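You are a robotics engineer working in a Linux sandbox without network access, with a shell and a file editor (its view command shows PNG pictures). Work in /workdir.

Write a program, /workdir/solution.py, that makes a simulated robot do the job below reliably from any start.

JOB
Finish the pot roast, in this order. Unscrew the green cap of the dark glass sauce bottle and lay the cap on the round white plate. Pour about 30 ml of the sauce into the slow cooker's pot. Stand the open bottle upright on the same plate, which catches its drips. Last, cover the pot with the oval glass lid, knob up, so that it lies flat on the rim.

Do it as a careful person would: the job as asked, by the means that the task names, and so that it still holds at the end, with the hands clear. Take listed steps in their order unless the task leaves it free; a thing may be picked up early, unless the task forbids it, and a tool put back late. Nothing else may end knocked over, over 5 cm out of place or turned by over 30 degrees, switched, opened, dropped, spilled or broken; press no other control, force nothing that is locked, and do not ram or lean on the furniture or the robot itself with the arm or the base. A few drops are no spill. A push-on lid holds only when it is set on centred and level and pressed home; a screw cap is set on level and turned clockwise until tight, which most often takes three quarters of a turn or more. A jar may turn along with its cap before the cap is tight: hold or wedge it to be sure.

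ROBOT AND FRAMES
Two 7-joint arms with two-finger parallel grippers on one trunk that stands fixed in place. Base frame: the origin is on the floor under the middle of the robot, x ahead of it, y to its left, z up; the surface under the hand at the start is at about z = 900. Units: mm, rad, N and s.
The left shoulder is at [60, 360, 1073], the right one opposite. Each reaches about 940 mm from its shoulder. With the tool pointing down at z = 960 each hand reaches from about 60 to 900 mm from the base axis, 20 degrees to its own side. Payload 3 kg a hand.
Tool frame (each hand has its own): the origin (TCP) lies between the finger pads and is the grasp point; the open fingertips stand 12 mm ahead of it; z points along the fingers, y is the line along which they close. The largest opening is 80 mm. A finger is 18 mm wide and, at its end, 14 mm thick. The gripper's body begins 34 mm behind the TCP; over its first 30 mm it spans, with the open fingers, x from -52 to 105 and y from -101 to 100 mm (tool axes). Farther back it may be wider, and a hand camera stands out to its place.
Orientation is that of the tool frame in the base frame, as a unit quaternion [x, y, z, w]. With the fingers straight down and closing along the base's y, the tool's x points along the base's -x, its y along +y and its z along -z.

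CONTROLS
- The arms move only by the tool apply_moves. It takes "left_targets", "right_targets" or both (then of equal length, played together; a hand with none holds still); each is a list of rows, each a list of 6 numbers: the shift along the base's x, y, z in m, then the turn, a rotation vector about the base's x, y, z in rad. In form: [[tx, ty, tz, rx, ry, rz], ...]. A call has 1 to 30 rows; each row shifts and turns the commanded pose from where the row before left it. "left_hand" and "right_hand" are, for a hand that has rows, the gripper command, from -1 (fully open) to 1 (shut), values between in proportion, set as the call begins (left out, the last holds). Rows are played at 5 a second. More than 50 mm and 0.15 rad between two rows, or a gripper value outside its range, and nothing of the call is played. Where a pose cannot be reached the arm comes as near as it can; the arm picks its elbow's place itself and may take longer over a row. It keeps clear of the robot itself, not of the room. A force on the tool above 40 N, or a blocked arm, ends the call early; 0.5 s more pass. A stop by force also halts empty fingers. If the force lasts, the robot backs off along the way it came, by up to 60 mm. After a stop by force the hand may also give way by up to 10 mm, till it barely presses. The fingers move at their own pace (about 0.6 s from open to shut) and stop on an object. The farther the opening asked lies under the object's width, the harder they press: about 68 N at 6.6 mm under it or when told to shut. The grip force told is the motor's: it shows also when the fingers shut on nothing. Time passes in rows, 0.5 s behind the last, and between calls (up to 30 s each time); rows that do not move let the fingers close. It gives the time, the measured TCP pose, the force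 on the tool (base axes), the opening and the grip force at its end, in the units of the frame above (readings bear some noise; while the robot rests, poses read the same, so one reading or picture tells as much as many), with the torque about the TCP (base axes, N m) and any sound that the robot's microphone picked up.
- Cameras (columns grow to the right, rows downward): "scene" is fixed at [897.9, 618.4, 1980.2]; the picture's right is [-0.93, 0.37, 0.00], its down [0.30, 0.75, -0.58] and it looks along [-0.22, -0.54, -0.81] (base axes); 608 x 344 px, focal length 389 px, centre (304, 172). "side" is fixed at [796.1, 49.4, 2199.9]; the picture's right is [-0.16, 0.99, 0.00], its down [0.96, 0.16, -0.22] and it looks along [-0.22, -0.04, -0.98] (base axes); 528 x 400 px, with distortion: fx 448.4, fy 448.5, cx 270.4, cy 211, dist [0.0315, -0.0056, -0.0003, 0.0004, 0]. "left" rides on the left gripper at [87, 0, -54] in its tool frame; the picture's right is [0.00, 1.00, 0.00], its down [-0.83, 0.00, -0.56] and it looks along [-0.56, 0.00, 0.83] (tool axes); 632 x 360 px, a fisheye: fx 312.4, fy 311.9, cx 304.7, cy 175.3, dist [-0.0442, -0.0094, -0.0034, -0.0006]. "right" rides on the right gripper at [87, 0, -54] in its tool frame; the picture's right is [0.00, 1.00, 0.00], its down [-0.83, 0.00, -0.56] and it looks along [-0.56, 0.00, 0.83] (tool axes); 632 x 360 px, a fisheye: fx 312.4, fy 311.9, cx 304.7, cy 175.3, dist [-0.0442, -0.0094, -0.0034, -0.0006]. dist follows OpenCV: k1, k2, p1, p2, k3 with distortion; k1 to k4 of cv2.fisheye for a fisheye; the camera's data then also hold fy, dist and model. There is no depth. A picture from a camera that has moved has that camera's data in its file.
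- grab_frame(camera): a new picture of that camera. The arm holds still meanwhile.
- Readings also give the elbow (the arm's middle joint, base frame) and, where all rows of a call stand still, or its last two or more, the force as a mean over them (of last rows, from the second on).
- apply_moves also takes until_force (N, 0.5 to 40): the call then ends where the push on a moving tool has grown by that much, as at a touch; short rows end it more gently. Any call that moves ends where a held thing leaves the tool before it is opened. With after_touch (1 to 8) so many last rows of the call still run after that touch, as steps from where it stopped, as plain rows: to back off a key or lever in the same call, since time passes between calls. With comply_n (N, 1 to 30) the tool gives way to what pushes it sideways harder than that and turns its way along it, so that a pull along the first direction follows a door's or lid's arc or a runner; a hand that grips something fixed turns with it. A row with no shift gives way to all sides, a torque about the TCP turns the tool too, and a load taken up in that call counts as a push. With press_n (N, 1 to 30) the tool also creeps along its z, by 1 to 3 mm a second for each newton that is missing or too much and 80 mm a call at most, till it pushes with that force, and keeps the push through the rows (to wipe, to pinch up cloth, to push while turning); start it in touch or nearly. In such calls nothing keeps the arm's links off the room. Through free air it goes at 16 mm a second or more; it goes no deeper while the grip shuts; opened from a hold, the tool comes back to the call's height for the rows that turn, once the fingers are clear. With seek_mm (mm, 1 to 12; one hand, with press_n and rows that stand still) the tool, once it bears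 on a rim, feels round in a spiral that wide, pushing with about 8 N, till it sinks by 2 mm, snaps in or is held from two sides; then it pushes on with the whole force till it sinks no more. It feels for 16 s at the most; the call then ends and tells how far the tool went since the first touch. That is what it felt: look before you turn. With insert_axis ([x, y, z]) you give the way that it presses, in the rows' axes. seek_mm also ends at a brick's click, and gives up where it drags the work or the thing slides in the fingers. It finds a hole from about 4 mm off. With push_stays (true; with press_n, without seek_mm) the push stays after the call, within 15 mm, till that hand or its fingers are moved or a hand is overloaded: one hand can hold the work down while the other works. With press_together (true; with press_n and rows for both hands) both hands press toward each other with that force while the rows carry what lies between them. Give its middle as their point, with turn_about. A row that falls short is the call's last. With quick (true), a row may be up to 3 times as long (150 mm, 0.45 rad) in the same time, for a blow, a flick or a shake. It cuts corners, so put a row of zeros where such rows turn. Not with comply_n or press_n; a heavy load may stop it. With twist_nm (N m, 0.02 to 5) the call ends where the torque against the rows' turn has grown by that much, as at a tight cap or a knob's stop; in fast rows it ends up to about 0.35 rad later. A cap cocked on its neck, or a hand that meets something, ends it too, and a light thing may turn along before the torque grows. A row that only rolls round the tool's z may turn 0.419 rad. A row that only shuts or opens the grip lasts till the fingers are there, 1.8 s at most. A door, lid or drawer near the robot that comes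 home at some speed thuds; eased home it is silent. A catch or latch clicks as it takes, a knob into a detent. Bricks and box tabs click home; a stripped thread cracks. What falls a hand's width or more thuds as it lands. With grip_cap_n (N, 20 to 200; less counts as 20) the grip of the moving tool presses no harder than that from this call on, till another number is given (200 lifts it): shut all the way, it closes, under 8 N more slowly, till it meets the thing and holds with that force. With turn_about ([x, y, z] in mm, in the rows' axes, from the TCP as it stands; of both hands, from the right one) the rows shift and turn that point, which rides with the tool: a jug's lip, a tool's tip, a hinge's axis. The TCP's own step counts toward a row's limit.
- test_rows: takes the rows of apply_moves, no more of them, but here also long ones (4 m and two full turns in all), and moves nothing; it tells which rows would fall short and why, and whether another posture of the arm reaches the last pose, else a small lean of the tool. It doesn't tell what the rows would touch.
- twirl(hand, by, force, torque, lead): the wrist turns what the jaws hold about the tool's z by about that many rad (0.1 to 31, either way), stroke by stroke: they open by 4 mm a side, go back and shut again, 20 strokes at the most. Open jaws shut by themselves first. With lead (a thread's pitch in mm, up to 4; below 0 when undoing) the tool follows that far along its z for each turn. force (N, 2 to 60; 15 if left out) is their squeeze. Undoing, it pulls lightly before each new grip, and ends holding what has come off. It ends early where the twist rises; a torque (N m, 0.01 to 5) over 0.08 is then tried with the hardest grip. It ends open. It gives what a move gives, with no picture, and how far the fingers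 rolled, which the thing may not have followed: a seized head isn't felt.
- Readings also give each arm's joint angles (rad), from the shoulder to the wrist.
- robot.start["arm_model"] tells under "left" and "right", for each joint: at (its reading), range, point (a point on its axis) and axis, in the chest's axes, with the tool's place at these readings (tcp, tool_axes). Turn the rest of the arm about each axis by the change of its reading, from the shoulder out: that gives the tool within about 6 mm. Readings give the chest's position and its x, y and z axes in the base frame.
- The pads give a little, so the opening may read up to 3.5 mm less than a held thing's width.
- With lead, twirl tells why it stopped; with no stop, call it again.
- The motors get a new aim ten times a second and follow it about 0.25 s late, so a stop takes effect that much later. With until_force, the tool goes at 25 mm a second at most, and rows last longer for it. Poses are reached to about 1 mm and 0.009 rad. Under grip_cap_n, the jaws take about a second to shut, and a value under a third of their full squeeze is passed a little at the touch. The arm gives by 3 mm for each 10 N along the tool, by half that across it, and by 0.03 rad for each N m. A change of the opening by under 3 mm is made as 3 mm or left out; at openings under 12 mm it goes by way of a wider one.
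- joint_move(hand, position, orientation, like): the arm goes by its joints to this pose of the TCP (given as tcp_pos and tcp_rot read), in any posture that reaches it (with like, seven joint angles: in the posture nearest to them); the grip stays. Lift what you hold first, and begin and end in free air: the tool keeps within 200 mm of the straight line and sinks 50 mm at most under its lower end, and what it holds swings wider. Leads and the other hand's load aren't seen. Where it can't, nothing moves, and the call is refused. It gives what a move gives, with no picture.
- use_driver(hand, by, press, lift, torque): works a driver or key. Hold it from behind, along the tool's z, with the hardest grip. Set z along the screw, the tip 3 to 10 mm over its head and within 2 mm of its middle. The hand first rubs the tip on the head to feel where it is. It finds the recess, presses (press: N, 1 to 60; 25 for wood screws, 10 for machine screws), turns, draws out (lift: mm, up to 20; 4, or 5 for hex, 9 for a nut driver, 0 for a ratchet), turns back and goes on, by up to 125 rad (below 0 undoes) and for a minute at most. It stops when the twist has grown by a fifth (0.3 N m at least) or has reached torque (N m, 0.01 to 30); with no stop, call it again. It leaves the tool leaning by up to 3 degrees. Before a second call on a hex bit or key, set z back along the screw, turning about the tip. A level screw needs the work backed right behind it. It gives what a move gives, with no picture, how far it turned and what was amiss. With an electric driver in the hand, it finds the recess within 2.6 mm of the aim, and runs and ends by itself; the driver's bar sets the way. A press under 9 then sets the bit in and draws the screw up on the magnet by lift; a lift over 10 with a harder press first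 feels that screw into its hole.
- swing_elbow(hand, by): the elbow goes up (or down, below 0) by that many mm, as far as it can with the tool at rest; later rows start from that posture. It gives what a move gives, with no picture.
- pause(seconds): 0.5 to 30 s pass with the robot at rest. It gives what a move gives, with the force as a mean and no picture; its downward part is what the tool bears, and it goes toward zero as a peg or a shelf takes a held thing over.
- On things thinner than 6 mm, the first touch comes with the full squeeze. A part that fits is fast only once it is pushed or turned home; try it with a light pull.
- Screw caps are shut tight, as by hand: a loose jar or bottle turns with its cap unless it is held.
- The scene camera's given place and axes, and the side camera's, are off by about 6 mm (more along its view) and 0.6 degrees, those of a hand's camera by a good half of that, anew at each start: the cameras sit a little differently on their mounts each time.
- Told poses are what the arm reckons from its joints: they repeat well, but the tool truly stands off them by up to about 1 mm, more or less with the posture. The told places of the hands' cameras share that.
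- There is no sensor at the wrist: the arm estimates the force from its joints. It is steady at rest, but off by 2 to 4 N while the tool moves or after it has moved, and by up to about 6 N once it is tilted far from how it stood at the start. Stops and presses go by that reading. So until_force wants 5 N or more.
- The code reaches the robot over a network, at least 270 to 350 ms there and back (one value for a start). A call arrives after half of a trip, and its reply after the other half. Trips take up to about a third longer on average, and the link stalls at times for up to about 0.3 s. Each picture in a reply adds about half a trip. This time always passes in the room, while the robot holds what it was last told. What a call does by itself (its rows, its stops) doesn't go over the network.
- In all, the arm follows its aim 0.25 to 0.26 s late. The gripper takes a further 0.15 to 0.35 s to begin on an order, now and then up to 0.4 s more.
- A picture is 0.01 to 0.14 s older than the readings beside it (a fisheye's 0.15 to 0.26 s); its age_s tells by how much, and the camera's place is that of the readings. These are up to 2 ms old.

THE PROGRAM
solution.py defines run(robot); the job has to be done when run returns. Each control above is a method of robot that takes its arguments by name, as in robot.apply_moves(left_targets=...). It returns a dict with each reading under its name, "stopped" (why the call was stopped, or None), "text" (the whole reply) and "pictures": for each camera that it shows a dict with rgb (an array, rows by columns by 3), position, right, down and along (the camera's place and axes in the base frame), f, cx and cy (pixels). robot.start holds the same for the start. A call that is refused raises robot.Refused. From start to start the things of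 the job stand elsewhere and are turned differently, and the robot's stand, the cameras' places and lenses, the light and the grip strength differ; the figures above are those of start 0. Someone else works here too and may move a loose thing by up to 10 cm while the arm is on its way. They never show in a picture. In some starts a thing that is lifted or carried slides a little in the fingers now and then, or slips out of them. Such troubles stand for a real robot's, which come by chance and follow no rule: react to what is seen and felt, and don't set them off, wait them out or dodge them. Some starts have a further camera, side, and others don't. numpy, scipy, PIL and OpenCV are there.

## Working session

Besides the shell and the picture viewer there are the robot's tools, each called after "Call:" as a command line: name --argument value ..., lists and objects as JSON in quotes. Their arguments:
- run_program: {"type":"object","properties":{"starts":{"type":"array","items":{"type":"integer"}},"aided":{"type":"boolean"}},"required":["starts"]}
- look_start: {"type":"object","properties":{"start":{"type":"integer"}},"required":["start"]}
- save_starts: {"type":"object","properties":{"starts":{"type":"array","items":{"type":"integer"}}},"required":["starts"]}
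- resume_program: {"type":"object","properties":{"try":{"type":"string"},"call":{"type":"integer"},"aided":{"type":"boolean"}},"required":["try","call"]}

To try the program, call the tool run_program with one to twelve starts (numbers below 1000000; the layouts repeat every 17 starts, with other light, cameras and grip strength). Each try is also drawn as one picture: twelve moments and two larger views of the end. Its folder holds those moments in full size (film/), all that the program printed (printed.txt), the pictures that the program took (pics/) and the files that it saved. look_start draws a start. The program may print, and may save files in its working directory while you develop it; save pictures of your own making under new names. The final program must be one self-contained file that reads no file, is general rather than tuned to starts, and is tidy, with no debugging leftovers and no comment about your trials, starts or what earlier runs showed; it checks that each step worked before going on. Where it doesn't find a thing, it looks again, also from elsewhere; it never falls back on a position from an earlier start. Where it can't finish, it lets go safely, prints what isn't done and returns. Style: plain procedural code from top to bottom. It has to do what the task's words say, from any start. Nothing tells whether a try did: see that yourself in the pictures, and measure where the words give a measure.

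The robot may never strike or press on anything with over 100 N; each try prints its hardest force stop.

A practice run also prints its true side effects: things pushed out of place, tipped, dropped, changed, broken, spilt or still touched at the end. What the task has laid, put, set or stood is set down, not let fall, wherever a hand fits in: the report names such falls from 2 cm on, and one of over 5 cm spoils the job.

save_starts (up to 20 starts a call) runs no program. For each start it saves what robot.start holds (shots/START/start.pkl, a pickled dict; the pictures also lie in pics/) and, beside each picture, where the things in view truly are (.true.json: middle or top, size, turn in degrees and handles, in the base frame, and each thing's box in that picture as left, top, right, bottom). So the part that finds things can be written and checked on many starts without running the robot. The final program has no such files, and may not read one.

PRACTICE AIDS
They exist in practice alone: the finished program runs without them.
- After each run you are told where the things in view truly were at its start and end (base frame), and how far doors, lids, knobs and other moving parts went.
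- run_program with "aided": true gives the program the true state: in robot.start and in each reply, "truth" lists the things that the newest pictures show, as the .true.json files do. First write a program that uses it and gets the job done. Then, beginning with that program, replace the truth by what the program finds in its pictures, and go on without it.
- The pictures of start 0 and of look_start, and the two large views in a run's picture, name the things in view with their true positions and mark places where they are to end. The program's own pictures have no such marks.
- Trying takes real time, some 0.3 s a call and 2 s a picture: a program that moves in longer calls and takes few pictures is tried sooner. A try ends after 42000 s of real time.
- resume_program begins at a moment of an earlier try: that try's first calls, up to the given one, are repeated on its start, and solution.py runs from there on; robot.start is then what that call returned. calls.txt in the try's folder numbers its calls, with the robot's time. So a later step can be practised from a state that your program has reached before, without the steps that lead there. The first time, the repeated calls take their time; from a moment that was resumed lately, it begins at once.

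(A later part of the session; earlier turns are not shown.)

```bash
cd /workdir; cat dev/sol.py; cat dev/wrap.py
```

```text
import numpy as np
import cv2
from scipy.optimize import least_squares
from scipy.spatial.transform import Rotation

UP = np.array([0.0, 0.0, 1.0])
COUNTER = 900.0
GRIP_HEIGHT = 67.0
CAP_MIDDLE = 121.0
MOUTH = 126.0
PLATE_FLOOR = 906.0
RIM = 1092.0
HANDLE = 67.0
SHOULDER = {"left": np.array([60.0, 360.0, 1073.0]), "right": np.array([60.0, -360.0, -1073.0 * -1])}
SIDE_POSTURE = [-0.3, -0.3, 0.3, 2.4, 1.5, 1.8, 1.0]
LID_POSTURE = [0.1, -0.3, 0.0, 1.9, 0.0, 1.5, -1.4]
state = {}


def heading(angle):
    return np.array([np.cos(angle), np.sin(angle), 0.0])


def spin(vector):
    return Rotation.from_rotvec(vector).as_matrix()


def axes(z, x):
    return np.column_stack([x, np.cross(z, x), z])


def from_above(camera_side):
    return axes(-UP, heading(camera_side))


def from_side(angle, tilt=0.0):
    ahead = heading(angle)
    return axes(ahead * np.cos(tilt) - UP * np.sin(tilt), ahead * np.sin(tilt) + UP * np.cos(tilt))


def at_height(point, z):
    return np.array([point[0], point[1], z])


def pose(hand):
    now = state["now"]
    return np.array(now[hand + "_tcp_pos"]), Rotation.from_quat(now[hand + "_tcp_rot"]).as_matrix()


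def gap(hand):
    return state["now"][hand + "_finger_gap"]


def rows_through(hand, poses, step, turn):
    rows = []
    point, rot = state[hand]
    for to_point, to_rot in poses:
        shift, swing = to_point - point, Rotation.from_matrix(to_rot @ rot.T).as_rotvec()
        count = int(max(1, np.ceil(np.linalg.norm(shift) / step), np.ceil(np.linalg.norm(swing) / turn)))
        rows += [[float(v) for v in np.r_[shift / 1000, swing] / count]] * count
        point, rot = to_point, to_rot
    return rows


def move(hand, *poses, step=40, turn=0.12, still=0, opening=None, **options):
    rows = rows_through(hand, poses, step, turn) + [[0.0] * 6] * still
    if opening is not None:
        options[hand + "_hand"] = 1 - opening / 40
    for first in range(0, len(rows), 30):
        state["now"] = state["robot"].apply_moves(**{hand + "_targets": rows[first:first + 30]}, **options)
        if state["now"]["stopped"]:
            state[hand] = pose(hand)
            if "until_force" not in options:
                print(state["now"]["text"][-400:])
                for k in range(2):
                    snap(hand), snap("scene")
                raise SystemError("stop")
            return False
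    if poses:
        state[hand] = poses[-1]
    return True


def shifted(hand, shift):
    return state[hand][0] + shift, state[hand][1]


def swing_to(hand, point, rot, posture):
    state["now"] = state["robot"].joint_move(hand=hand, position=[float(v) for v in point], like=posture,
                                             orientation=[float(v) for v in Rotation.from_matrix(rot).as_quat()])
    state[hand] = pose(hand) if state["now"]["stopped"] else (point, rot)


def grip(hand, force):
    move(hand, still=2, opening=0, grip_cap_n=force)
    return gap(hand)


def snap(camera):
    return state["robot"].grab_frame(camera=camera)["pictures"][camera]


def true(name):
    t = state["robot"].truth[name]
    return np.array(t.get("centre", t.get("top"))), np.radians(t["yaw"])


def survey():
    move("left", (np.array([500.0, 330, 1370]), from_above(np.pi / 2)))
    move("right", (np.array([500.0, -430, 1370]), from_above(-np.pi / 2)))
    snap("left"), snap("right")
    return true("pot rim"), true("side plate")[0], true("glass lid"), true("bottle cap")[0]


def hand_clearance(point, angle, obstacles, back_off):
    ahead = heading(angle)[:2]
    offset = obstacles - point[:2]
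    back, aside = -offset @ ahead, np.abs(offset @ [-ahead[1], ahead[0]])
    parts = [(-12, 34, 60), (34, 105 + back_off, 102), (105, 290 + back_off, 70)]
    return min(np.hypot(np.maximum(0, np.maximum(near - back, back - far)), np.maximum(0, aside - half)).min()
               for near, far, half in parts)


def cooker_outline(pot):
    turn = np.linspace(0, 2 * np.pi, 90)
    along = np.linspace(-1, 1, 12)
    local = np.vstack([np.column_stack([150 * np.cos(turn), 180 * np.sin(turn)])]
                      + [np.column_stack([65 * along, 0 * along + end]) for end in (-246, -210, 210, 246)]
                      + [np.column_stack([0 * along - 160, 80 * along]), np.column_stack([0 * along - 174, 45 + 22 * along])])
    return pot[:2] + local


def choose_heading(bottle, pot, plate):
    turn = np.linspace(0, 2 * np.pi, 40)
    plate_outline = plate[:2] + 100 * np.column_stack([np.cos(turn), np.sin(turn)])
    def cost(angle):
        wrists = [np.linalg.norm((bottle - back * heading(angle) - SHOULDER["left"])[:2]) for back in (207, 320)]
        return (abs(angle + np.pi / 2) * 20
                + 4 * max(0, 35 - hand_clearance(bottle, angle, cooker_outline(pot), 110))
                + max(0, 25 - hand_clearance(bottle, angle, plate_outline, 110))
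                + max(0, 320 - min(wrists)) + max(0, wrists[0] - 680))
    return min(np.radians(np.arange(-135, -14, 5)), key=cost)


def take_bottle(bottle, pot, plate):
    swing_to("left", np.array([430.0, 180, 1260]), from_side(-np.pi / 2), SIDE_POSTURE)
    angle = choose_heading(bottle, pot, plate)
    print("heading", np.degrees(angle))
    rot, ahead = from_side(angle), heading(angle)
    z = COUNTER + GRIP_HEIGHT
    for poses in ([(110, 1200), (110, 1095)], [(75, z + 15)], [(0, z)]):
        move("left", *[(at_height(bottle - back * ahead, height), rot) for back, height in poses], step=30, still=1)
        snap("left")
        seen = true("bottle cap")[0]
        if np.linalg.norm((seen - bottle)[:2]) > 8:
            print("BOTTLE MOVED", bottle, seen)
            move("left", shifted("left", -ahead * 60), (at_height(seen - 110 * ahead, 1200), rot))
            return take_bottle(seen, pot, plate)
    print("bottle gap", grip("left", 60))
    move("left", shifted("left", 35 * UP), step=10)
    snap("left")


def unscrew(pot):
    spot = np.array([pot[0] - 320, 30, COUNTER + GRIP_HEIGHT + 35])
    move("left", (spot, from_side(-np.pi / 2)), step=25, turn=0.08)
    snap("left")
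    cap = spot + (CAP_MIDDLE - GRIP_HEIGHT) * UP
    rot = from_above(-np.pi / 2)
    move("right", (cap + [0, -120, 200], rot), (cap + 70 * UP, rot), opening=44)
    snap("right")
    cap = true("bottle cap")[0]
    move("right", (cap + 6 * UP, rot), step=12)
    snap("left"), snap("right")
    for stroke in range(14):
        move("right", (state["right"][0], spin(-0.5 * UP) @ rot), turn=0.14)
        grip("right", 40)
        move("right", (state["right"][0] + 0.55 * UP, spin(0.5 * UP) @ rot), turn=0.14, still=1)
        if stroke >= 3:
            before = pose("right")[0] - pose("left")[0]
            move("right", shifted("right", 4 * UP), step=2, still=2)
            if (pose("right")[0] - pose("left")[0] - before)[2] > 2.6:
                break
            move("right", shifted("right", -4 * UP))
        move("right", still=1, opening=38)
    print("strokes", stroke + 1)
    move("right", shifted("right", 30 * UP), step=5, until_force=12)
    snap("left")


def lay_cap(plate):
    rot = from_above(np.radians(-135))
    move("right", (state["right"][0] + [0, -60, 20], state["right"][1]), step=20)
    move("left", shifted("left", np.array([0, 170.0, 0])), step=25)
    move("right", (at_height(plate + [0, -40, 0], 1090), rot))
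    snap("right")
    plate = true("side plate")[0]
    place = plate + [0, -45, 0]
    move("right", (at_height(place, PLATE_FLOOR + 34), rot), step=25, still=1)
    snap("right")
    move("right", (at_height(place, PLATE_FLOOR + 4), rot), step=3, until_force=5)
    move("right", still=2, opening=44)
    move("right", (at_height(place, 1100), rot))
    snap("right")
    move("right", (np.array([450.0, -480, 1330]), from_above(np.radians(-135))))
    return plate


def pour(pot):
    angle = np.radians(-100)
    def pouring(degrees):
        tilt = np.radians(degrees)
        rot = from_side(angle, tilt)
        lip = np.array([pot[0] - 55, pot[1] - 40, RIM + 23 + max(MOUTH * np.cos(tilt), 25)])
        return lip - rot @ [MOUTH - GRIP_HEIGHT, 0, 11], rot
    move("left", (at_height(state["left"][0], 1215), state["left"][1]), pouring(25), pouring(45), pouring(60), step=30, turn=0.08)
    if state.get("dry"):
        snap("left")
    else:
        move("left", pouring(68), turn=0.04, still=2)
        snap("left")
        degrees = 68
        while degrees < 92:
            degrees += 0.7
            move("left", pouring(degrees))
            dark = int((snap("left")["rgb"][20:126, 250:350, 0] < 50).sum())
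            print(degrees, np.degrees(np.arccos(pose("left")[1][2, 0])).round(2), dark)
            if dark > 30:
                break
        move("left", pouring(degrees + 5.5), turn=0.015, still=20)
        snap("left")
    move("left", pouring(60), pouring(45), pouring(25), step=30, turn=0.1)
    snap("left")


def stand_bottle(plate, pot):
    rot = from_side(-np.pi / 2)
    ahead = heading(-np.pi / 2)
    z = PLATE_FLOOR + GRIP_HEIGHT
    move("left", (np.array([pot[0] - 320, 120, 1215]), rot), (at_height(plate - 110 * ahead, z + 90), rot), step=30, turn=0.08)
    snap("left")
    plate = true("side plate")[0]
    place = plate - 10 * ahead
    move("left", (at_height(place, z + 40), rot), (at_height(place, z + 18), rot), step=20, still=1)
    snap("left")
    move("left", (at_height(place, z - 15), rot), step=3, until_force=6)
    snap("left")
    move("left", still=2, opening=56)
    snap("left")
    move("left", still=2, opening=80)
    snap("left")
    move("left", shifted("left", -70 * ahead + 8 * UP), step=15)
    snap("left")
    move("left", shifted("left", -60 * ahead + 120 * UP), (np.array([430.0, 250, 1260]), rot))
    swing_to("left", np.array([450.0, 380, 1330]), from_above(np.pi / 2), LID_POSTURE)


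def take_lid(hand, centre, yaw, side, lean):
    for attempt in range(5):
        along = yaw + np.pi * np.round((side - yaw) / np.pi)
        upright = from_above(along)
        move(hand, (at_height(centre + 100 * heading(along), 1150), upright), opening=44)
        snap(hand)
        centre, yaw = true("glass lid")
        along = yaw + np.pi * np.round((side - yaw) / np.pi)
        rot = spin(-lean * heading(along)) @ from_above(along)
        handle = at_height(centre, COUNTER + HANDLE)
        for back in (45, 0):
            move(hand, (handle - back * rot[:, 2], rot), step=30 if back else 12, still=1)
            snap(hand)
            seen, yaw = true("glass lid")
            if np.linalg.norm((seen - centre)[:2]) > 5:
                print("LID MOVED", centre, seen)
                centre = seen
                move(hand, shifted(hand, -50 * rot[:, 2]))
                break
        else:
            print("lid gap", grip(hand, 200))
            move(hand, shifted(hand, 30 * UP), step=6, still=1)
            snap(hand)
            return centre


def bring_lid(lid, pot, plate):
    centre = take_lid("right", *lid, np.pi, 0)
    rot = state["right"][1]
    rest = np.array([pot[0] - 335, max(plate[1] + 310, 120), 0])
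    turned = from_above(-np.pi / 2)
    move("right", (at_height(centre, 1110), rot), (at_height(centre + [-110, 0, 0], 1190), rot), (at_height(rest + [0, -60, 0], 1190), turned),
         (at_height(rest, 1090), turned), (at_height(rest, COUNTER + HANDLE + 20), turned), step=25, turn=0.08, still=2)
    snap("right")
    move("right", (at_height(rest, COUNTER + HANDLE - 15), turned), step=3, until_force=12)
    move("right", still=2, opening=50)
    move("right", shifted("right", 70 * UP), (at_height(rest + [0, -100, 0], 1170), turned))
    snap("right")
    move("right", (np.array([430.0, -380, 1300]), turned))


def cover(pot):
    centre, yaw = true("glass lid")
    reach = np.linalg.norm((pot - SHOULDER["left"])[:2])
    lean = np.clip((reach - 670) / 270, 0, 0.4)
    rot = spin([0, -lean, 0]) @ from_above(np.pi / 2)
    move("left", (at_height(pot + [-60, 60, 0], 1260), rot), opening=44)
    snap("left")
    move("left", (at_height(pot + [0, 0, 0], 1200), rot))
    snap("left")
    move("left", (at_height(centre + [0, 100, 0], 1240), from_above(np.pi / 2)))
    centre = take_lid("left", centre, yaw, np.pi / 2, lean)
    move("left", (at_height(centre, 1200), rot), (at_height(pot, 1200), rot), (at_height(pot, RIM + HANDLE + 18), rot), step=25, still=2)
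    snap("left")
    move("left", (at_height(pot, RIM + HANDLE - 15), rot), step=2, until_force=15)
    snap("left")
    move("left", still=2, opening=44)
    move("left", shifted("left", -50 * rot[:, 2]), (at_height(pot + [-60, 60, 0], 1260), rot), step=25)
    snap("left")
    move("left", (np.array([450.0, 380, 1330]), from_above(np.pi / 2)))


def begin(robot):
    state.update(robot=robot, now=robot.start)
    for hand in ("left", "right"):
        state[hand] = pose(hand)


def run(robot):
    begin(robot)
    (pot, pot_yaw), plate, lid, bottle = survey()
    take_bottle(bottle, pot, plate)
    unscrew(pot)
    plate = lay_cap(plate)
    pour(pot)
    stand_bottle(plate, pot)
    bring_lid(lid, pot, plate)
    cover(pot)
import pickle, numpy as np
class Wrap:
    def __init__(s,robot,verbose=True):
        s.r=robot; s.start=robot.start; s.Refused=robot.Refused; s.log=[]; s.truth={}; s.n=0; s.last=robot.start
        s.f=open('trace.txt','w'); s.upd(robot.start)
    def upd(s,r):
        for t in r.get('truth',[]): s.truth[t['name']]=t
    def __getattr__(s,name):
        def f(**k):
            s.n+=1
            try: r=getattr(s.r,name)(**k)
            except Exception as e:
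                print(s.n,name,'EXC',e,file=s.f,flush=True); raise
            s.upd(r)
            if 'left_tcp_pos' in r:
                s.last=r
                hs=[h for h in('left','right') if h+'_targets' in k or k.get('hand')==h] or ['left']
                o={a:(len(b) if 'targets' in a else b) for a,b in k.items() if a not in('position','orientation','like')}
                ex={a:b for a,b in r.items() if not a.startswith(('left','right','chest')) and a not in('stopped','text','t','truth','pictures')}
                print(s.n,r['t'],name,o,*[f"{h[0]} {r[h+'_tcp_pos']} F{r[h+'_ft_force']} gap {r[h+'_finger_gap']}/{r[h+'_finger_force']} q{[round(v,2) for v in r[h+'_joint angles']]}" for h in hs],r['stopped'] or '',ex or '',file=s.f,flush=True)
            elif name=='grab_frame':
                c=k['camera']; tr={t['name']:t for t in r.get('truth',[])}
                keep={a:b for a,b in s.last.items() if a.startswith(('left','right')) or a=='t'}
                s.log.append(dict(n=s.n,cam=c,pic=r['pictures'][c],truth=tr,state=keep))
                print(s.n,'pic',c,[(n[:6],t['centre'],t['yaw'],t['tilt']) for n,t in tr.items() if n in('browning sauce bottle','bottle cap','glass lid','side plate')],file=s.f,flush=True)
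            else: print(s.n,name,r['text'][:300],file=s.f,flush=True)
            return r
        return f
    def save(s):
        pickle.dump(s.log,open('log.pkl','wb'))
```

```bash
cd /workdir; cat dev/vis.py dev/kin.py dev/tr.sh dev/show.py dev/truth.py dev/mont.py
```

```text
import numpy as np, cv2, json
def load(f):
    p=json.load(open(f[:-4]+'.json')); p={k:(np.array(v) if isinstance(v,list) else v) for k,v in p.items()}
    p['rgb']=cv2.imread(f)[:,:,::-1].copy(); return p
def project(pic,P):
    C=np.array([pic['right'],pic['down'],pic['along']]); v=(np.asarray(P,float)-pic['position'])@C.T
    r=np.hypot(v[...,0],v[...,1])+1e-9
    if pic.get('model')=='fisheye':
        t=np.arctan2(r,v[...,2]); k=pic['dist']; s=t*(1+k[0]*t**2+k[1]*t**4+k[2]*t**6+k[3]*t**8)/r; s=np.where(t<1.25,s,1e3)
    else:
        s=1/np.maximum(v[...,2],1)
        if 'dist' in pic: k=pic['dist']; q=(r*s)**2; s=s*(1+k[0]*q+k[1]*q*q)
    return np.stack([pic['cx']+pic['f']*v[...,0]*s,pic['cy']+pic.get('fy',pic['f'])*v[...,1]*s],-1)
def plane(pic,o,u,v,nu,nv):
    a,b=np.meshgrid(np.arange(nu),np.arange(nv)); P=np.array(o)+a[...,None]*np.array(u)+b[...,None]*np.array(v)
    px=project(pic,P).astype(np.float32); return cv2.remap(pic['rgb'],px[...,0],px[...,1],cv2.INTER_CUBIC)
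def grid(im,o,s,step):
    im=im.copy()
    for k in range(0,im.shape[1],step): cv2.line(im,(k,0),(k,6),(255,255,0),1); cv2.putText(im,str(int(o[0]+k*s[0])),(k+1,16),0,0.35,(255,255,0),1)
    for k in range(0,im.shape[0],step): cv2.line(im,(0,k),(6,k),(255,255,0),1); cv2.putText(im,str(int(o[1]+k*s[1])),(8,k+4),0,0.35,(255,255,0),1)
    return im
import numpy as np, pickle
from scipy.spatial.transform import Rotation as Rot
from scipy.optimize import least_squares
D=pickle.load(open('/workdir/shots/0/start.pkl','rb'))
AM=D['arm_model']; CH=np.array([0,0,1073.])
def rot(a,t):
    K=np.array([[0,-a[2],a[1]],[a[2],0,-a[0]],[-a[1],a[0],0]])
    return np.eye(3)+np.sin(t)*K+(1-np.cos(t))*K@K
def fk(h,q):
    m=AM[h]; R=np.eye(3); t=np.zeros(3); pts=[]; axs=[]
    for i in range(7):
        a=np.array(m['axis'][i]); a=a/np.linalg.norm(a); p=np.array(m['point'][i])
        pts.append(R@p+t+CH); axs.append(R@a)
        Ri=rot(a,q[i]-m['at'][i]); ti=p-Ri@p
        t=R@ti+t; R=R@Ri
    return R@np.array(m['tcp'])+t+CH, R@np.array(m['tool_axes']).T, np.array(pts), np.array(axs)
def ik(h,p,R,q0,it=60,margin=0.05):
    lim=np.array(AM[h]['range']); q=np.array(q0,float)
    for k in range(it):
        pp,RR,pts,axs=fk(h,q)
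        e=np.r_[(p-pp)/300,Rot.from_matrix(R@RR.T).as_rotvec()]
        if np.linalg.norm(e)<1e-3: return q,True
        J=np.vstack([np.cross(axs,pp-pts).T/300,axs.T])
        free=np.ones(7,bool)
        for _ in range(3):
            Jf=J*free
            dq=Jf.T@np.linalg.solve(Jf@Jf.T+1e-3*np.eye(6),e)
            dq*=min(1,0.3/max(1e-9,np.abs(dq).max()))
            bad=((q+dq<lim[:,0]+margin)|(q+dq>lim[:,1]-margin))&free
            if not bad.any(): break
            free&=~bad
        q=np.clip(q+dq,lim[:,0]+margin,lim[:,1]-margin)
    return q,False
def frame(z,x):
    z=np.array(z,float); z/=np.linalg.norm(z); x=np.array(x,float); x=x-z*(x@z); x/=np.linalg.norm(x)
    return np.column_stack([x,np.cross(z,x),z])
def side(az,pitch,up=1):
    az,pitch=np.radians([az,pitch])
    return frame([np.cos(az)*np.cos(pitch),np.sin(az)*np.cos(pitch),-np.sin(pitch)],[0,0,up])
def marg(h,q):
    lim=np.array(AM[h]['range']); return np.minimum(q-lim[:,0],lim[:,1]-q)
def best(h,p,R,n=30,seed=0):
    rng=np.random.default_rng(seed); lim=np.array(AM[h]['range']); out=[]
    for k in range(n):
        q0=np.array(AM[h]['at'])+rng.normal(0,0.9,7)*(k>0); q0=np.clip(q0,lim[:,0]+.1,lim[:,1]-.1)
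        q,ok=ik(h,np.array(p,float),R,q0)
        if ok:
            pts=fk(h,q)[2]
            if pts[3][2]>1100: out.append((marg(h,q).min(),q,pts))
    out.sort(key=lambda a:-a[0]); return out
#!/bin/bash
sed -n "$2p" /workdir/runs/$1/trace.txt | sed -e 's/apply_moves //; s/_targets//; s/stopped in row.*force on the tool changed.*/TOUCH/' -e "s/[{}',]//g; s/\.0\b//g; s/(browni /(B /; s/(side p /(P /; s/(glass  /(L /; s/(bottle /(C /" | cut -c1-${3:-170}
import sys,pickle,cv2,numpy as np; sys.path.insert(0,'/workdir/dev')
from mont import mont
log=pickle.load(open(sys.argv[1]+'/log.pkl','rb')); cols=int(sys.argv[2]); sc=float(sys.argv[3]); ns=[int(a) for a in sys.argv[4:]]
ims=[]
for e in log:
    if not ns or e['n'] in ns:
        i=e['pic']['rgb'][:,:,::-1].copy(); cv2.putText(i,f"{e['n']} {e['cam']}",(5,28),0,1,(0,255,255),2); ims.append(i)
mont(ims,'/tmp/v/a.png',cols,sc)
import json,glob,pickle,sys
for s in range(17):
    T={}
    for f in glob.glob(f'shots/{s}/pics/*.true.json'):
        for t in json.load(open(f))['things']:
            T[t['name']]=t
    d=pickle.load(open(f'shots/{s}/start.pkl','rb'))
    print('==',s,list(d['pictures']),d['left_tcp_pos'],d['right_tcp_pos'],d['chest position'],d['chest axes'][0], d['pictures']['scene']['position'])
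    for n,t in T.items():
        if 'onion' in n: continue
        print('   ',n,t.get('centre',t.get('top')),t.get('size'),t.get('yaw'),t.get('foot_top_z'),t.get('handles',''))
import sys,cv2,numpy as np
def mont(files,out,cols,scale=1.0,size=None):
    ims=[cv2.imread(f) if isinstance(f,str) else f for f in files]
    h=max(i.shape[0] for i in ims); w=max(i.shape[1] for i in ims)
    rows=(len(ims)+cols-1)//cols
    M=np.zeros((rows*h,cols*w,3),np.uint8)
    for k,i in enumerate(ims):
        r,c=divmod(k,cols); M[r*h:r*h+i.shape[0],c*w:c*w+i.shape[1]]=i
    if scale!=1: M=cv2.resize(M,None,fx=scale,fy=scale,interpolation=cv2.INTER_CUBIC if scale>1 else cv2.INTER_AREA)
    cv2.imwrite(out,M)
if __name__=='__main__':
    mont(sys.argv[4:],sys.argv[1],int(sys.argv[2]),float(sys.argv[3]))
```

```bash
cd /workdir; dev/tr.sh 013_start11 '1,125' 200
```

```text
1 3.5 left: 14 l [498.9 330.6 1369.5] F[0.8 -0.3 0.7] gap 79.9/0.1 q[0.36 -0.26 -0.23 1.57 -0.06 1.83 -1.45]  
2 7.1 right: 14 r [500.6 -430.6 1370.3] F[0.4 1.3 0] gap 79.9/0.1 q[0.22 -0.24 -0.3 1.54 -0.07 1.83 -1.67]  
3 pic left [(B [512 -168 963] -42 0) (P [403 -355 910] 17 0) (L [742 -346 938] -2 0) (C [512 -168 1021] -41 0)]
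4 pic right [(B [512 -168 963] -42 0) (P [403 -355 910] 17 0) (L [742 -346 938] -2 0) (C [512 -168 1021] -41 0)]
5 12.5 joint_move hand: left l [429.7 179.9 1260.6] F[3.9 -1.7 4.3] gap 79.9/0 q[-0.24 -0.55 0.12 2.55 1.57 1.72 1.13]  
6 16.1 left: 14 l [474.4 -64.9 1095.1] F[4 -1.9 3] gap 79.9/0.1 q[-0.07 -0.07 0.74 2.43 2.44 0.97 0.5]  
7 pic left [(B [512 -168 963] -42 0) (P [403 -355 910] 17 0) (L [742 -346 938] -2 0) (C [512 -168 1021] -41 0)]
8 18.4 left: 5 l [485.8 -97.6 981.5] F[2.6 0.4 3.5] gap 79.9/0 q[-0.05 0.37 0.74 2.32 2.47 0.99 0.12]  
9 pic left [(B [512 -168 963] -42 0) (P [403 -355 910] 17 0) (L [742 -346 938] -2 0) (C [512 -168 1021] -41 0)]
10 20.5 left: 4 l [512.1 -167.9 967.1] F[3.3 -0.9 3.6] gap 79.9/0.1 q[0.09 0.58 0.7 2.06 2.5 0.87 0.04]  
11 pic left [(B [512 -168 963] -42 0) (P [403 -355 910] 17 0) (L [742 -346 938] -2 0) (C [512 -168 1021] -41 0)]
12 23.1 left: 2 grip_cap_n: 60 left_hand: 1 l [512.1 -168.1 967.2] F[3.3 -0.8 3.6] gap 45.9/65.3 q[0.09 0.58 0.7 2.06 2.5 0.87 0.04]  
13 24.7 left: 4 l [512.3 -168.5 1002.3] F[4 -1.3 1.7] gap 45.9/66.3 q[0.07 0.5 0.73 2.07 2.51 0.83 0.09]  
14 pic left [(B [512 -168 998] -41 0) (P [403 -355 910] 17 0) (L [742 -346 938] -2 0) (C [513 -168 1057] -41 0)]
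15 27.8 left: 9 l [429.5 29.7 1001.8] F[3.3 -1.2 0.1] gap 45.9/65.6 q[-0.29 0.07 0.65 2.6 1.87 1.36 0.45]  
16 pic left [(B [430 30 998] -61 1) (P [403 -355 910] 17 0) (L [742 -346 938] -2 0) (C [430 29 1056] -61 1)]
17 32 right: 15 right_hand: -0.10000000000000009 r [430.3 29.2 1125.7] F[-1 2 1] gap 44/0.1 q[0.49 -0.07 0.31 2 0.02 1.2 -0.78]  
18 pic right [(B [430 30 998] -61 1) (P [403 -355 910] 17 0) (L [742 -346 938] -2 0) (C [430 30 1057] -61 1)]
19 34.5 right: 6 r [430.9 29.3 1063.2] F[-0.7 -0.8 1.7] gap 44/0 q[0.49 -0.02 0.32 2.12 0.01 1.04 -0.77]  
20 pic left [(B [430 30 998] -61 1) (P [403 -355 910] 17 0) (L [742 -346 938] -2 0) (C [430 29 1057] -61 1)]
21 pic right [(B [430 30 998] -61 1) (P [403 -355 910] 17 0) (L [742 -346 938] -2 0) (C [430 29 1057] -61 1)]
22 37.1 right: 4 r [430.9 29.3 1063] F[1.5 1.3 1.3] gap 44/0 q[0.48 -0.02 0.33 2.12 0.01 1.04 -0.26]  
23 39.2 right: 2 grip_cap_n: 40 right_hand: 1 r [430.2 29.7 1063.2] F[0.2 1 1.2] gap 26.7/36.7 q[0.48 -0.02 0.33 2.12 0.01 1.04 -0.27]  
24 41.9 right: 9 r [430.2 29.7 1063.7] F[-2.2 1.3 0.3] gap 26.7/36.3 q[0.49 -0.03 0.32 2.12 0.01 1.04 -1.27]  
25 43.1 right: 1 right_hand: 0.050000000000000044 r [431.2 29.3 1063.6] F[0.6 1.9 -0.4] gap 37.5/0.1 q[0.49 -0.02 0.32 2.11 0.01 1.05 -1.27]  
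26 45.6 right: 8 r [430.4 29.4 1063.3] F[0.4 1.1 -0.2] gap 37.5/0.1 q[0.48 -0.02 0.33 2.12 0.01 1.05 -0.26]  
27 47.4 right: 2 grip_cap_n: 40 right_hand: 1 r [430.4 29.5 1063.7] F[0.1 1.2 0.6] gap 26.7/36.4 q[0.48 -0.02 0.33 2.11 0.01 1.05 -0.27]  
28 50.3 right: 9 r [430.2 29.1 1064.2] F[-1.6 2.8 0.5] gap 26.7/36.8 q[0.48 -0.03 0.32 2.12 0.02 1.04 -1.27]  
29 51.7 right: 1 right_hand: 0.050000000000000044 r [430.3 29.2 1064.5] F[-1.7 2.6 -0.1] gap 37.5/0.1 q[0.48 -0.03 0.32 2.12 0.01 1.04 -1.27]  
30 54.1 right: 8 r [430.3 29.5 1064.3] F[0.3 0.2 -0.2] gap 37.5/0 q[0.47 -0.03 0.34 2.12 0.01 1.04 -0.27]  
31 56.3 right: 2 grip_cap_n: 40 right_hand: 1 r [430.4 29.6 1064.3] F[-2.7 0.2 -0.8] gap 26.7/34.8 q[0.47 -0.03 0.34 2.12 0.01 1.04 -0.27]  
32 59 right: 9 r [430.4 29.5 1065.2] F[-0.3 3.3 -0.3] gap 26.7/35.1 q[0.48 -0.03 0.33 2.12 0.01 1.04 -1.27]  
33 60.2 right: 1 right_hand: 0.050000000000000044 r [430.6 29.6 1065.3] F[0.5 1.8 0.8] gap 37.8/0 q[0.48 -0.02 0.33 2.11 0.01 1.06 -1.27]  
34 62.6 right: 8 r [430.7 29.7 1065.1] F[-1.1 0.9 0.4] gap 37.8/0.1 q[0.47 -0.02 0.34 2.11 0.01 1.05 -0.27]  
35 64.4 right: 2 grip_cap_n: 40 right_hand: 1 r [430.2 29.4 1065.2] F[-0.8 2.6 -0.2] gap 26.7/37.4 q[0.47 -0.03 0.34 2.11 0.01 1.05 -0.27]  
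36 67 right: 9 r [430.7 29.5 1065.9] F[-1 3 -1.2] gap 26.7/36.9 q[0.47 -0.02 0.33 2.11 0.01 1.05 -1.27]  
37 68.6 right: 4 r [430.2 29.6 1068] F[1 1.6 -9] gap 26.7/38 q[0.47 -0.03 0.33 2.11 0.01 1.06 -1.27]  
38 69.7 right: 1 r [430.4 29.8 1066.6] F[0.2 0.5 -2.4] gap 26.7/37.6 q[0.47 -0.03 0.33 2.11 0.01 1.05 -1.27]  
39 70.9 right: 1 right_hand: 0.050000000000000044 r [430.2 28.9 1066.1] F[0.1 0.5 -2.1] gap 37.8/0.1 q[0.47 -0.03 0.33 2.11 0.01 1.05 -1.27]  
40 73.4 right: 8 r [430.5 28.8 1065.8] F[-0.5 1.5 -0.2] gap 37.8/0 q[0.46 -0.03 0.35 2.12 0.01 1.05 -0.27]  
41 75.3 right: 2 grip_cap_n: 40 right_hand: 1 r [429.8 29.2 1065.8] F[-2.6 2.1 1.1] gap 26.7/38.6 q[0.46 -0.03 0.35 2.12 0.01 1.05 -0.27]  
42 77.9 right: 9 r [430.5 29.3 1066.5] F[0.8 1.1 -0.1] gap 26.7/38.1 q[0.47 -0.03 0.34 2.11 0.01 1.06 -1.27]  
43 79.5 right: 4 r [430.5 29.2 1071] F[-0.5 1 -1.1] gap 26.7/38.4 q[0.47 -0.03 0.34 2.1 0.01 1.07 -1.27]  
44 81.5 right: 6 until_force: 12 r [430.3 29.4 1101] F[-0.4 1.6 -0.9] gap 26.7/38.3 q[0.47 -0.06 0.34 2.05 0.02 1.14 -1.28]  
45 pic left [(B [430 30 998] -61 0) (P [403 -355 910] 17 0) (L [742 -346 938] -2 0) (C [430 30 1094] -143 0)]
46 83.6 right: 4 r [430.3 -31.3 1121.2] F[2.1 2.7 0.2] gap 26.7/37.5 q[0.43 -0.2 0.28 2.15 0.06 1.18 -1.4]  
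47 85.8 left: 7 l [429.5 199.9 1002.4] F[4.9 -2.9 0.6] gap 45.9/66.2 q[-0.52 0.02 0.38 2.66 1.44 1.63 0.46]  
48 89 right: 11 r [402.9 -396.4 1091.5] F[1.6 1.1 0.2] gap 26.7/38.1 q[-0.02 -0.66 -0.07 2.63 -0.05 1.17 -0.84]  
49 pic right [(B [430 200 998] -61 0) (P [403 -355 910] 17 0) (L [742 -346 938] -2 0) (C [404 -396 1085] 143 0)]
50 91.9 right: 8 r [403.1 -401 941.8] F[-1.1 0.4 0.3] gap 26.7/38.5 q[-0.02 -0.4 -0.11 2.86 -0.07 0.68 -0.85]  
51 pic right [(B [430 200 998] -61 0) (P [403 -355 910] 17 0) (L [742 -346 938] -2 0) (C [404 -400 935] 143 0)]
52 94.9 right: 10 until_force: 5 r [403.1 -400.8 921.2] F[-0.2 0.6 0.9] gap 26.7/38.2 q[-0.02 -0.34 -0.12 2.88 -0.07 0.6 -0.85] TOUCH
53 96.5 right: 2 right_hand: -0.10000000000000009 r [403.3 -400.8 922.1] F[0.5 0 2.1] gap 43.7/0.1 q[-0.02 -0.34 -0.11 2.88 -0.07 0.6 -0.85]  
54 98.3 right: 5 r [403 -399.9 1100.6] F[-0.4 0.3 -2] gap 43.7/0 q[-0.01 -0.67 -0.09 2.62 -0.06 1.2 -0.84]  
55 pic right [(B [430 200 998] -61 0) (P [404 -362 910] 21 0) (L [742 -346 938] -2 0) (C [406 -405 914] 146 0)]
56 101 right: 7 r [449.4 -479.7 1331.4] F[1.1 0.7 -0.6] gap 43.7/0 q[-0.03 -0.41 -0.19 1.81 -0.08 1.73 -1]  
57 107.2 left: 27 l [704.3 115.2 1159] F[1.9 0.5 1.2] gap 45.9/66.1 q[-0.05 0.41 0.35 1.39 0.4 1.33 1.58]  
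58 pic left [(B [705 119 1157] -52 60) (P [404 -362 910] 21 0) (L [742 -346 938] -2 0)]
59 110.2 left: 8 l [700.9 93.9 1180.9] F[2.1 -0.6 -0.2] gap 45.9/65.5 q[-0.27 0.46 0.53 1.48 0.94 1.35 1.33]  
60 pic left [(B [701 96 1177] -69 25) (P [404 -362 910] 21 0) (L [742 -346 938] -2 0)]
61 117 left: 24 l [402.8 -245.2 1063.4] F[3.3 0.9 1.3] gap 45.9/65.3 q[0.07 0.47 0.95 2.03 2.21 0.73 0.33]  
62 pic left [(B [403 -245 1059] -61 0) (P [404 -362 910] 21 0) (L [742 -346 938] -2 0) (C [406 -405 914] 146 0)]
63 120 left: 9 l [405.1 -351.7 991.3] F[2 -2.6 2.5] gap 45.9/65.9 q[0.4 0.84 0.8 1.63 2.21 0.6 0.19]  
64 pic left [(B [405 -352 987] -61 0) (P [404 -362 910] 21 0) (L [742 -346 938] -2 0) (C [406 -405 914] 146 0)]
65 123.1 left: 11 until_force: 6 l [404.8 -351.9 973.4] F[3 -1.1 3.9] gap 45.9/65.6 q[0.41 0.88 0.79 1.62 2.21 0.62 0.17] TOUCH
66 pic left [(B [405 -352 969] -61 0) (P [404 -362 910] 21 0) (L [742 -346 938] -2 0) (C [406 -405 914] 146 0)]
67 125.7 left: 2 left_hand: -0.3999999999999999 l [404.2 -352.9 972.2] F[2.9 -0.5 4.3] gap 55.9/0.2 q[0.41 0.88 0.79 1.62 2.21 0.62 0.17]  
68 pic left [(B [405 -352 969] -61 0) (P [404 -362 910] 21 0) (L [742 -346 938] -2 0) (C [406 -405 914] 146 0)]
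69 127.7 left: 2 left_hand: -1 l [404.5 -352.7 972.4] F[3 -0.4 4.3] gap 79.9/0.1 q[0.41 0.88 0.79 1.62 2.21 0.62 0.17]  
70 pic left [(B [405 -352 969] -61 0) (P [404 -362 910] 21 0) (L [742 -346 938] -2 0) (C [406 -405 914] 146 0)]
71 130.1 left: 5 l [403.9 -282.4 980.9] F[3.5 -1.7 4.4] gap 79.9/0 q[0.23 0.72 0.83 1.89 2.22 0.73 0.16]  
72 pic left [(B [405 -352 969] -61 0) (P [404 -362 910] 21 0) (L [742 -346 938] -2 0) (C [406 -405 914] 146 0)]
73 134.8 left: 17 l [427.8 249.4 1259.4] F[3 -3 3.5] gap 79.9/0.1 q[-0.52 -0.5 0.16 2.51 1.47 1.94 1.1]  
74 139.5 joint_move hand: left l [450.3 380.1 1329.7] F[3.5 -0.5 0.4] gap 79.9/0.1 q[-0 -0.45 -0.03 1.86 -0.01 1.73 -1.61]  
75 142 right: 8 right_hand: -0.10000000000000009 r [642.7 -341.5 1149.8] F[-0.8 -0.2 0.2] gap 43.7/0 q[0.01 0.06 0.02 1.79 0 1.29 0.07]  
76 pic right [(B [405 -352 969] -61 0) (P [404 -362 910] 21 0) (L [742 -346 938] -2 0) (C [406 -405 914] 146 0)]
77 144.7 right: 7 r [742 -345.7 1012.8] F[-0.8 -0.2 0.5] gap 43.7/0.2 q[0.01 0.46 0.01 1.58 -0.01 1.1 0.06]  
78 pic right [(B [405 -352 969] -61 0) (P [404 -362 910] 21 0) (L [742 -346 938] -2 0) (C [406 -405 914] 146 0)]
79 147 right: 5 r [742 -345.5 968] F[1.3 0.8 0.5] gap 43.7/0.1 q[0.01 0.51 0.01 1.62 -0.01 1.01 0.06]  
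80 pic right [(B [405 -352 969] -61 0) (P [404 -362 910] 21 0) (L [742 -346 938] -2 0) (C [406 -405 914] 146 0)]
81 149.3 right: 2 grip_cap_n: 200 right_hand: 1 r [742 -345.5 968.1] F[2.2 0.6 0.5] gap 14.3/66.2 q[0.01 0.51 0.01 1.62 -0.01 1.01 0.06]  
82 151.3 right: 6 r [742.1 -345.7 997.6] F[0.1 -0.4 -8.7] gap 14.3/66.1 q[0.01 0.47 0.01 1.59 -0.01 1.07 0.06]  
83 pic right [(B [405 -352 969] -61 0) (P [404 -362 910] 21 0) (L [742 -346 968] -2 0) (C [406 -405 914] 146 0)]
84 158.6 right: 30 r [435.9 21 1190.6] F[1.2 0.3 -7.8] gap 14.3/66.2 q[0.41 -0.09 0.37 1.86 0.03 1.37 -0.64]  
85 162.4 right: 14 r [416.1 120.1 987.9] F[0.6 0.1 -6.9] gap 14.3/65.8 q[0.52 0.26 0.44 1.98 -0.14 0.93 -0.54]  
86 pic right [(B [405 -352 969] -61 0) (P [404 -362 910] 21 0) (L [416 120 958] 90 0)]
87 165.7 right: 12 until_force: 12 r [415.9 119.9 968] F[0.3 1.3 -4] gap 14.3/66.1 q[0.52 0.29 0.43 2 -0.16 0.89 -0.53] TOUCH
88 167.3 right: 2 right_hand: -0.25 r [416 120 968] F[0.8 1.7 0.8] gap 50.2/0.1 q[0.52 0.29 0.43 2 -0.16 0.89 -0.53]  
89 169.6 right: 7 r [414.6 19.1 1170] F[1 1.6 1.2] gap 50.2/0 q[0.41 -0.14 0.39 1.97 0.05 1.31 -0.8]  
90 pic right [(B [405 -352 969] -61 0) (P [404 -362 910] 21 0) (L [416 120 938] 90 0)]
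91 173.1 right: 11 r [430.1 -381.1 1300] F[0.9 1.1 -0.9] gap 50.2/0.1 q[0.2 -0.55 -0.18 2.01 -0.09 1.68 -1.53]  
92 175.7 left: 9 left_hand: -0.10000000000000009 l [690.1 160.2 1260.8] F[2.9 0.9 0.3] gap 44/0 q[0.16 0.2 0.2 1.4 -0.12 1.32 -1.21]  
93 pic left [(B [405 -352 969] -61 0) (P [404 -362 910] 21 0) (L [416 120 938] 90 0)]
94 177.6 left: 3 l [749.8 100.5 1200.1] F[1.2 0 0.6] gap 44/0 q[0.24 0.48 0.2 1.15 -0.2 1.3 -1.13]  
95 pic left [(B [405 -352 969] -61 0) (P [404 -362 910] 21 0) (L [416 120 938] 90 0)]
96 181.4 left: 9 l [417 219.4 1238.9] F[0.7 0.2 0.2] gap 44/0.1 q[0.18 -0.55 0.14 2.17 0.07 1.52 -1.27]  
97 183.6 left: 3 left_hand: -0.10000000000000009 l [416.9 220.4 1149.5] F[3.2 0.3 1.2] gap 44/0.1 q[0.19 -0.56 0.15 2.41 0.08 1.29 -1.27]  
98 pic left [(B [405 -352 969] -61 0) (P [404 -362 910] 21 0) (L [416 120 938] 90 0)]
99 186.2 left: 7 l [405.2 119.8 1010.7] F[2.2 0.6 2.1] gap 44/0.1 q[0.21 -0.43 0.45 2.71 0.06 0.62 -0.97]  
100 pic left [(B [405 -352 969] -61 0) (P [404 -362 910] 21 0) (L [416 120 938] 90 0)]
101 188.5 left: 5 l [416 120 966.6] F[2.8 0.3 1.3] gap 44/0.2 q[0.15 -0.3 0.5 2.73 -0.02 0.48 -0.91]  
102 pic left [(B [405 -352 969] -61 0) (P [404 -362 910] 21 0) (L [416 120 938] 90 0)]
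103 190.7 left: 2 grip_cap_n: 200 left_hand: 1 l [415.9 120 966.6] F[2.3 0.9 1.3] gap 14.6/66 q[0.15 -0.3 0.5 2.73 -0.02 0.48 -0.91]  
104 192.7 left: 6 l [416.6 119.8 996.8] F[3.6 -0.7 -5.7] gap 14.6/65.9 q[0.19 -0.37 0.46 2.7 0.02 0.57 -0.95]  
105 pic left [(B [405 -352 969] -61 0) (P [404 -362 910] 21 0) (L [417 120 968] 90 0)]
106 199.2 left: 26 l [751.1 100.4 1177.2] F[3.9 -1.7 -6.5] gap 14.6/66.2 q[0.16 0.47 0.3 1.22 -0.25 1.24 -1.1]  
107 pic left [(B [405 -352 969] -61 0) (P [404 -362 910] 21 0) (L [752 100 1149] 90 0)]
108 203.6 left: 17 until_force: 15 l [751.4 100.7 1157.5] F[1.6 1 -6.4] gap 14.3/66 q[0.16 0.47 0.3 1.28 -0.25 1.19 -1.09] TOUCH
109 pic left [(B [405 -352 969] -61 0) (P [404 -362 910] 21 0) (L [751 102 1133] 89 1)]
110 205.8 left: 2 left_hand: -0.10000000000000009 l [751.4 100.7 1158.6] F[1.7 0.2 0.9] gap 44.3/0.1 q[0.16 0.47 0.3 1.28 -0.25 1.19 -1.09]  
111 208 left: 7 l [689.3 159.5 1261] F[2.1 -1.2 -1] gap 44.3/0.1 q[0.07 0.2 0.3 1.41 -0.15 1.31 -1.19]  
112 pic left [(B [405 -352 969] -61 0) (P [404 -362 910] 21 0) (L [751 101 1131] 89 0)]
113 211.9 left: 9 l [450 378.6 1331.4] F[1.2 0.8 -0.1] gap 44.3/0 q[-0.09 -0.45 0.03 1.85 0.02 1.74 -1.64]  
```

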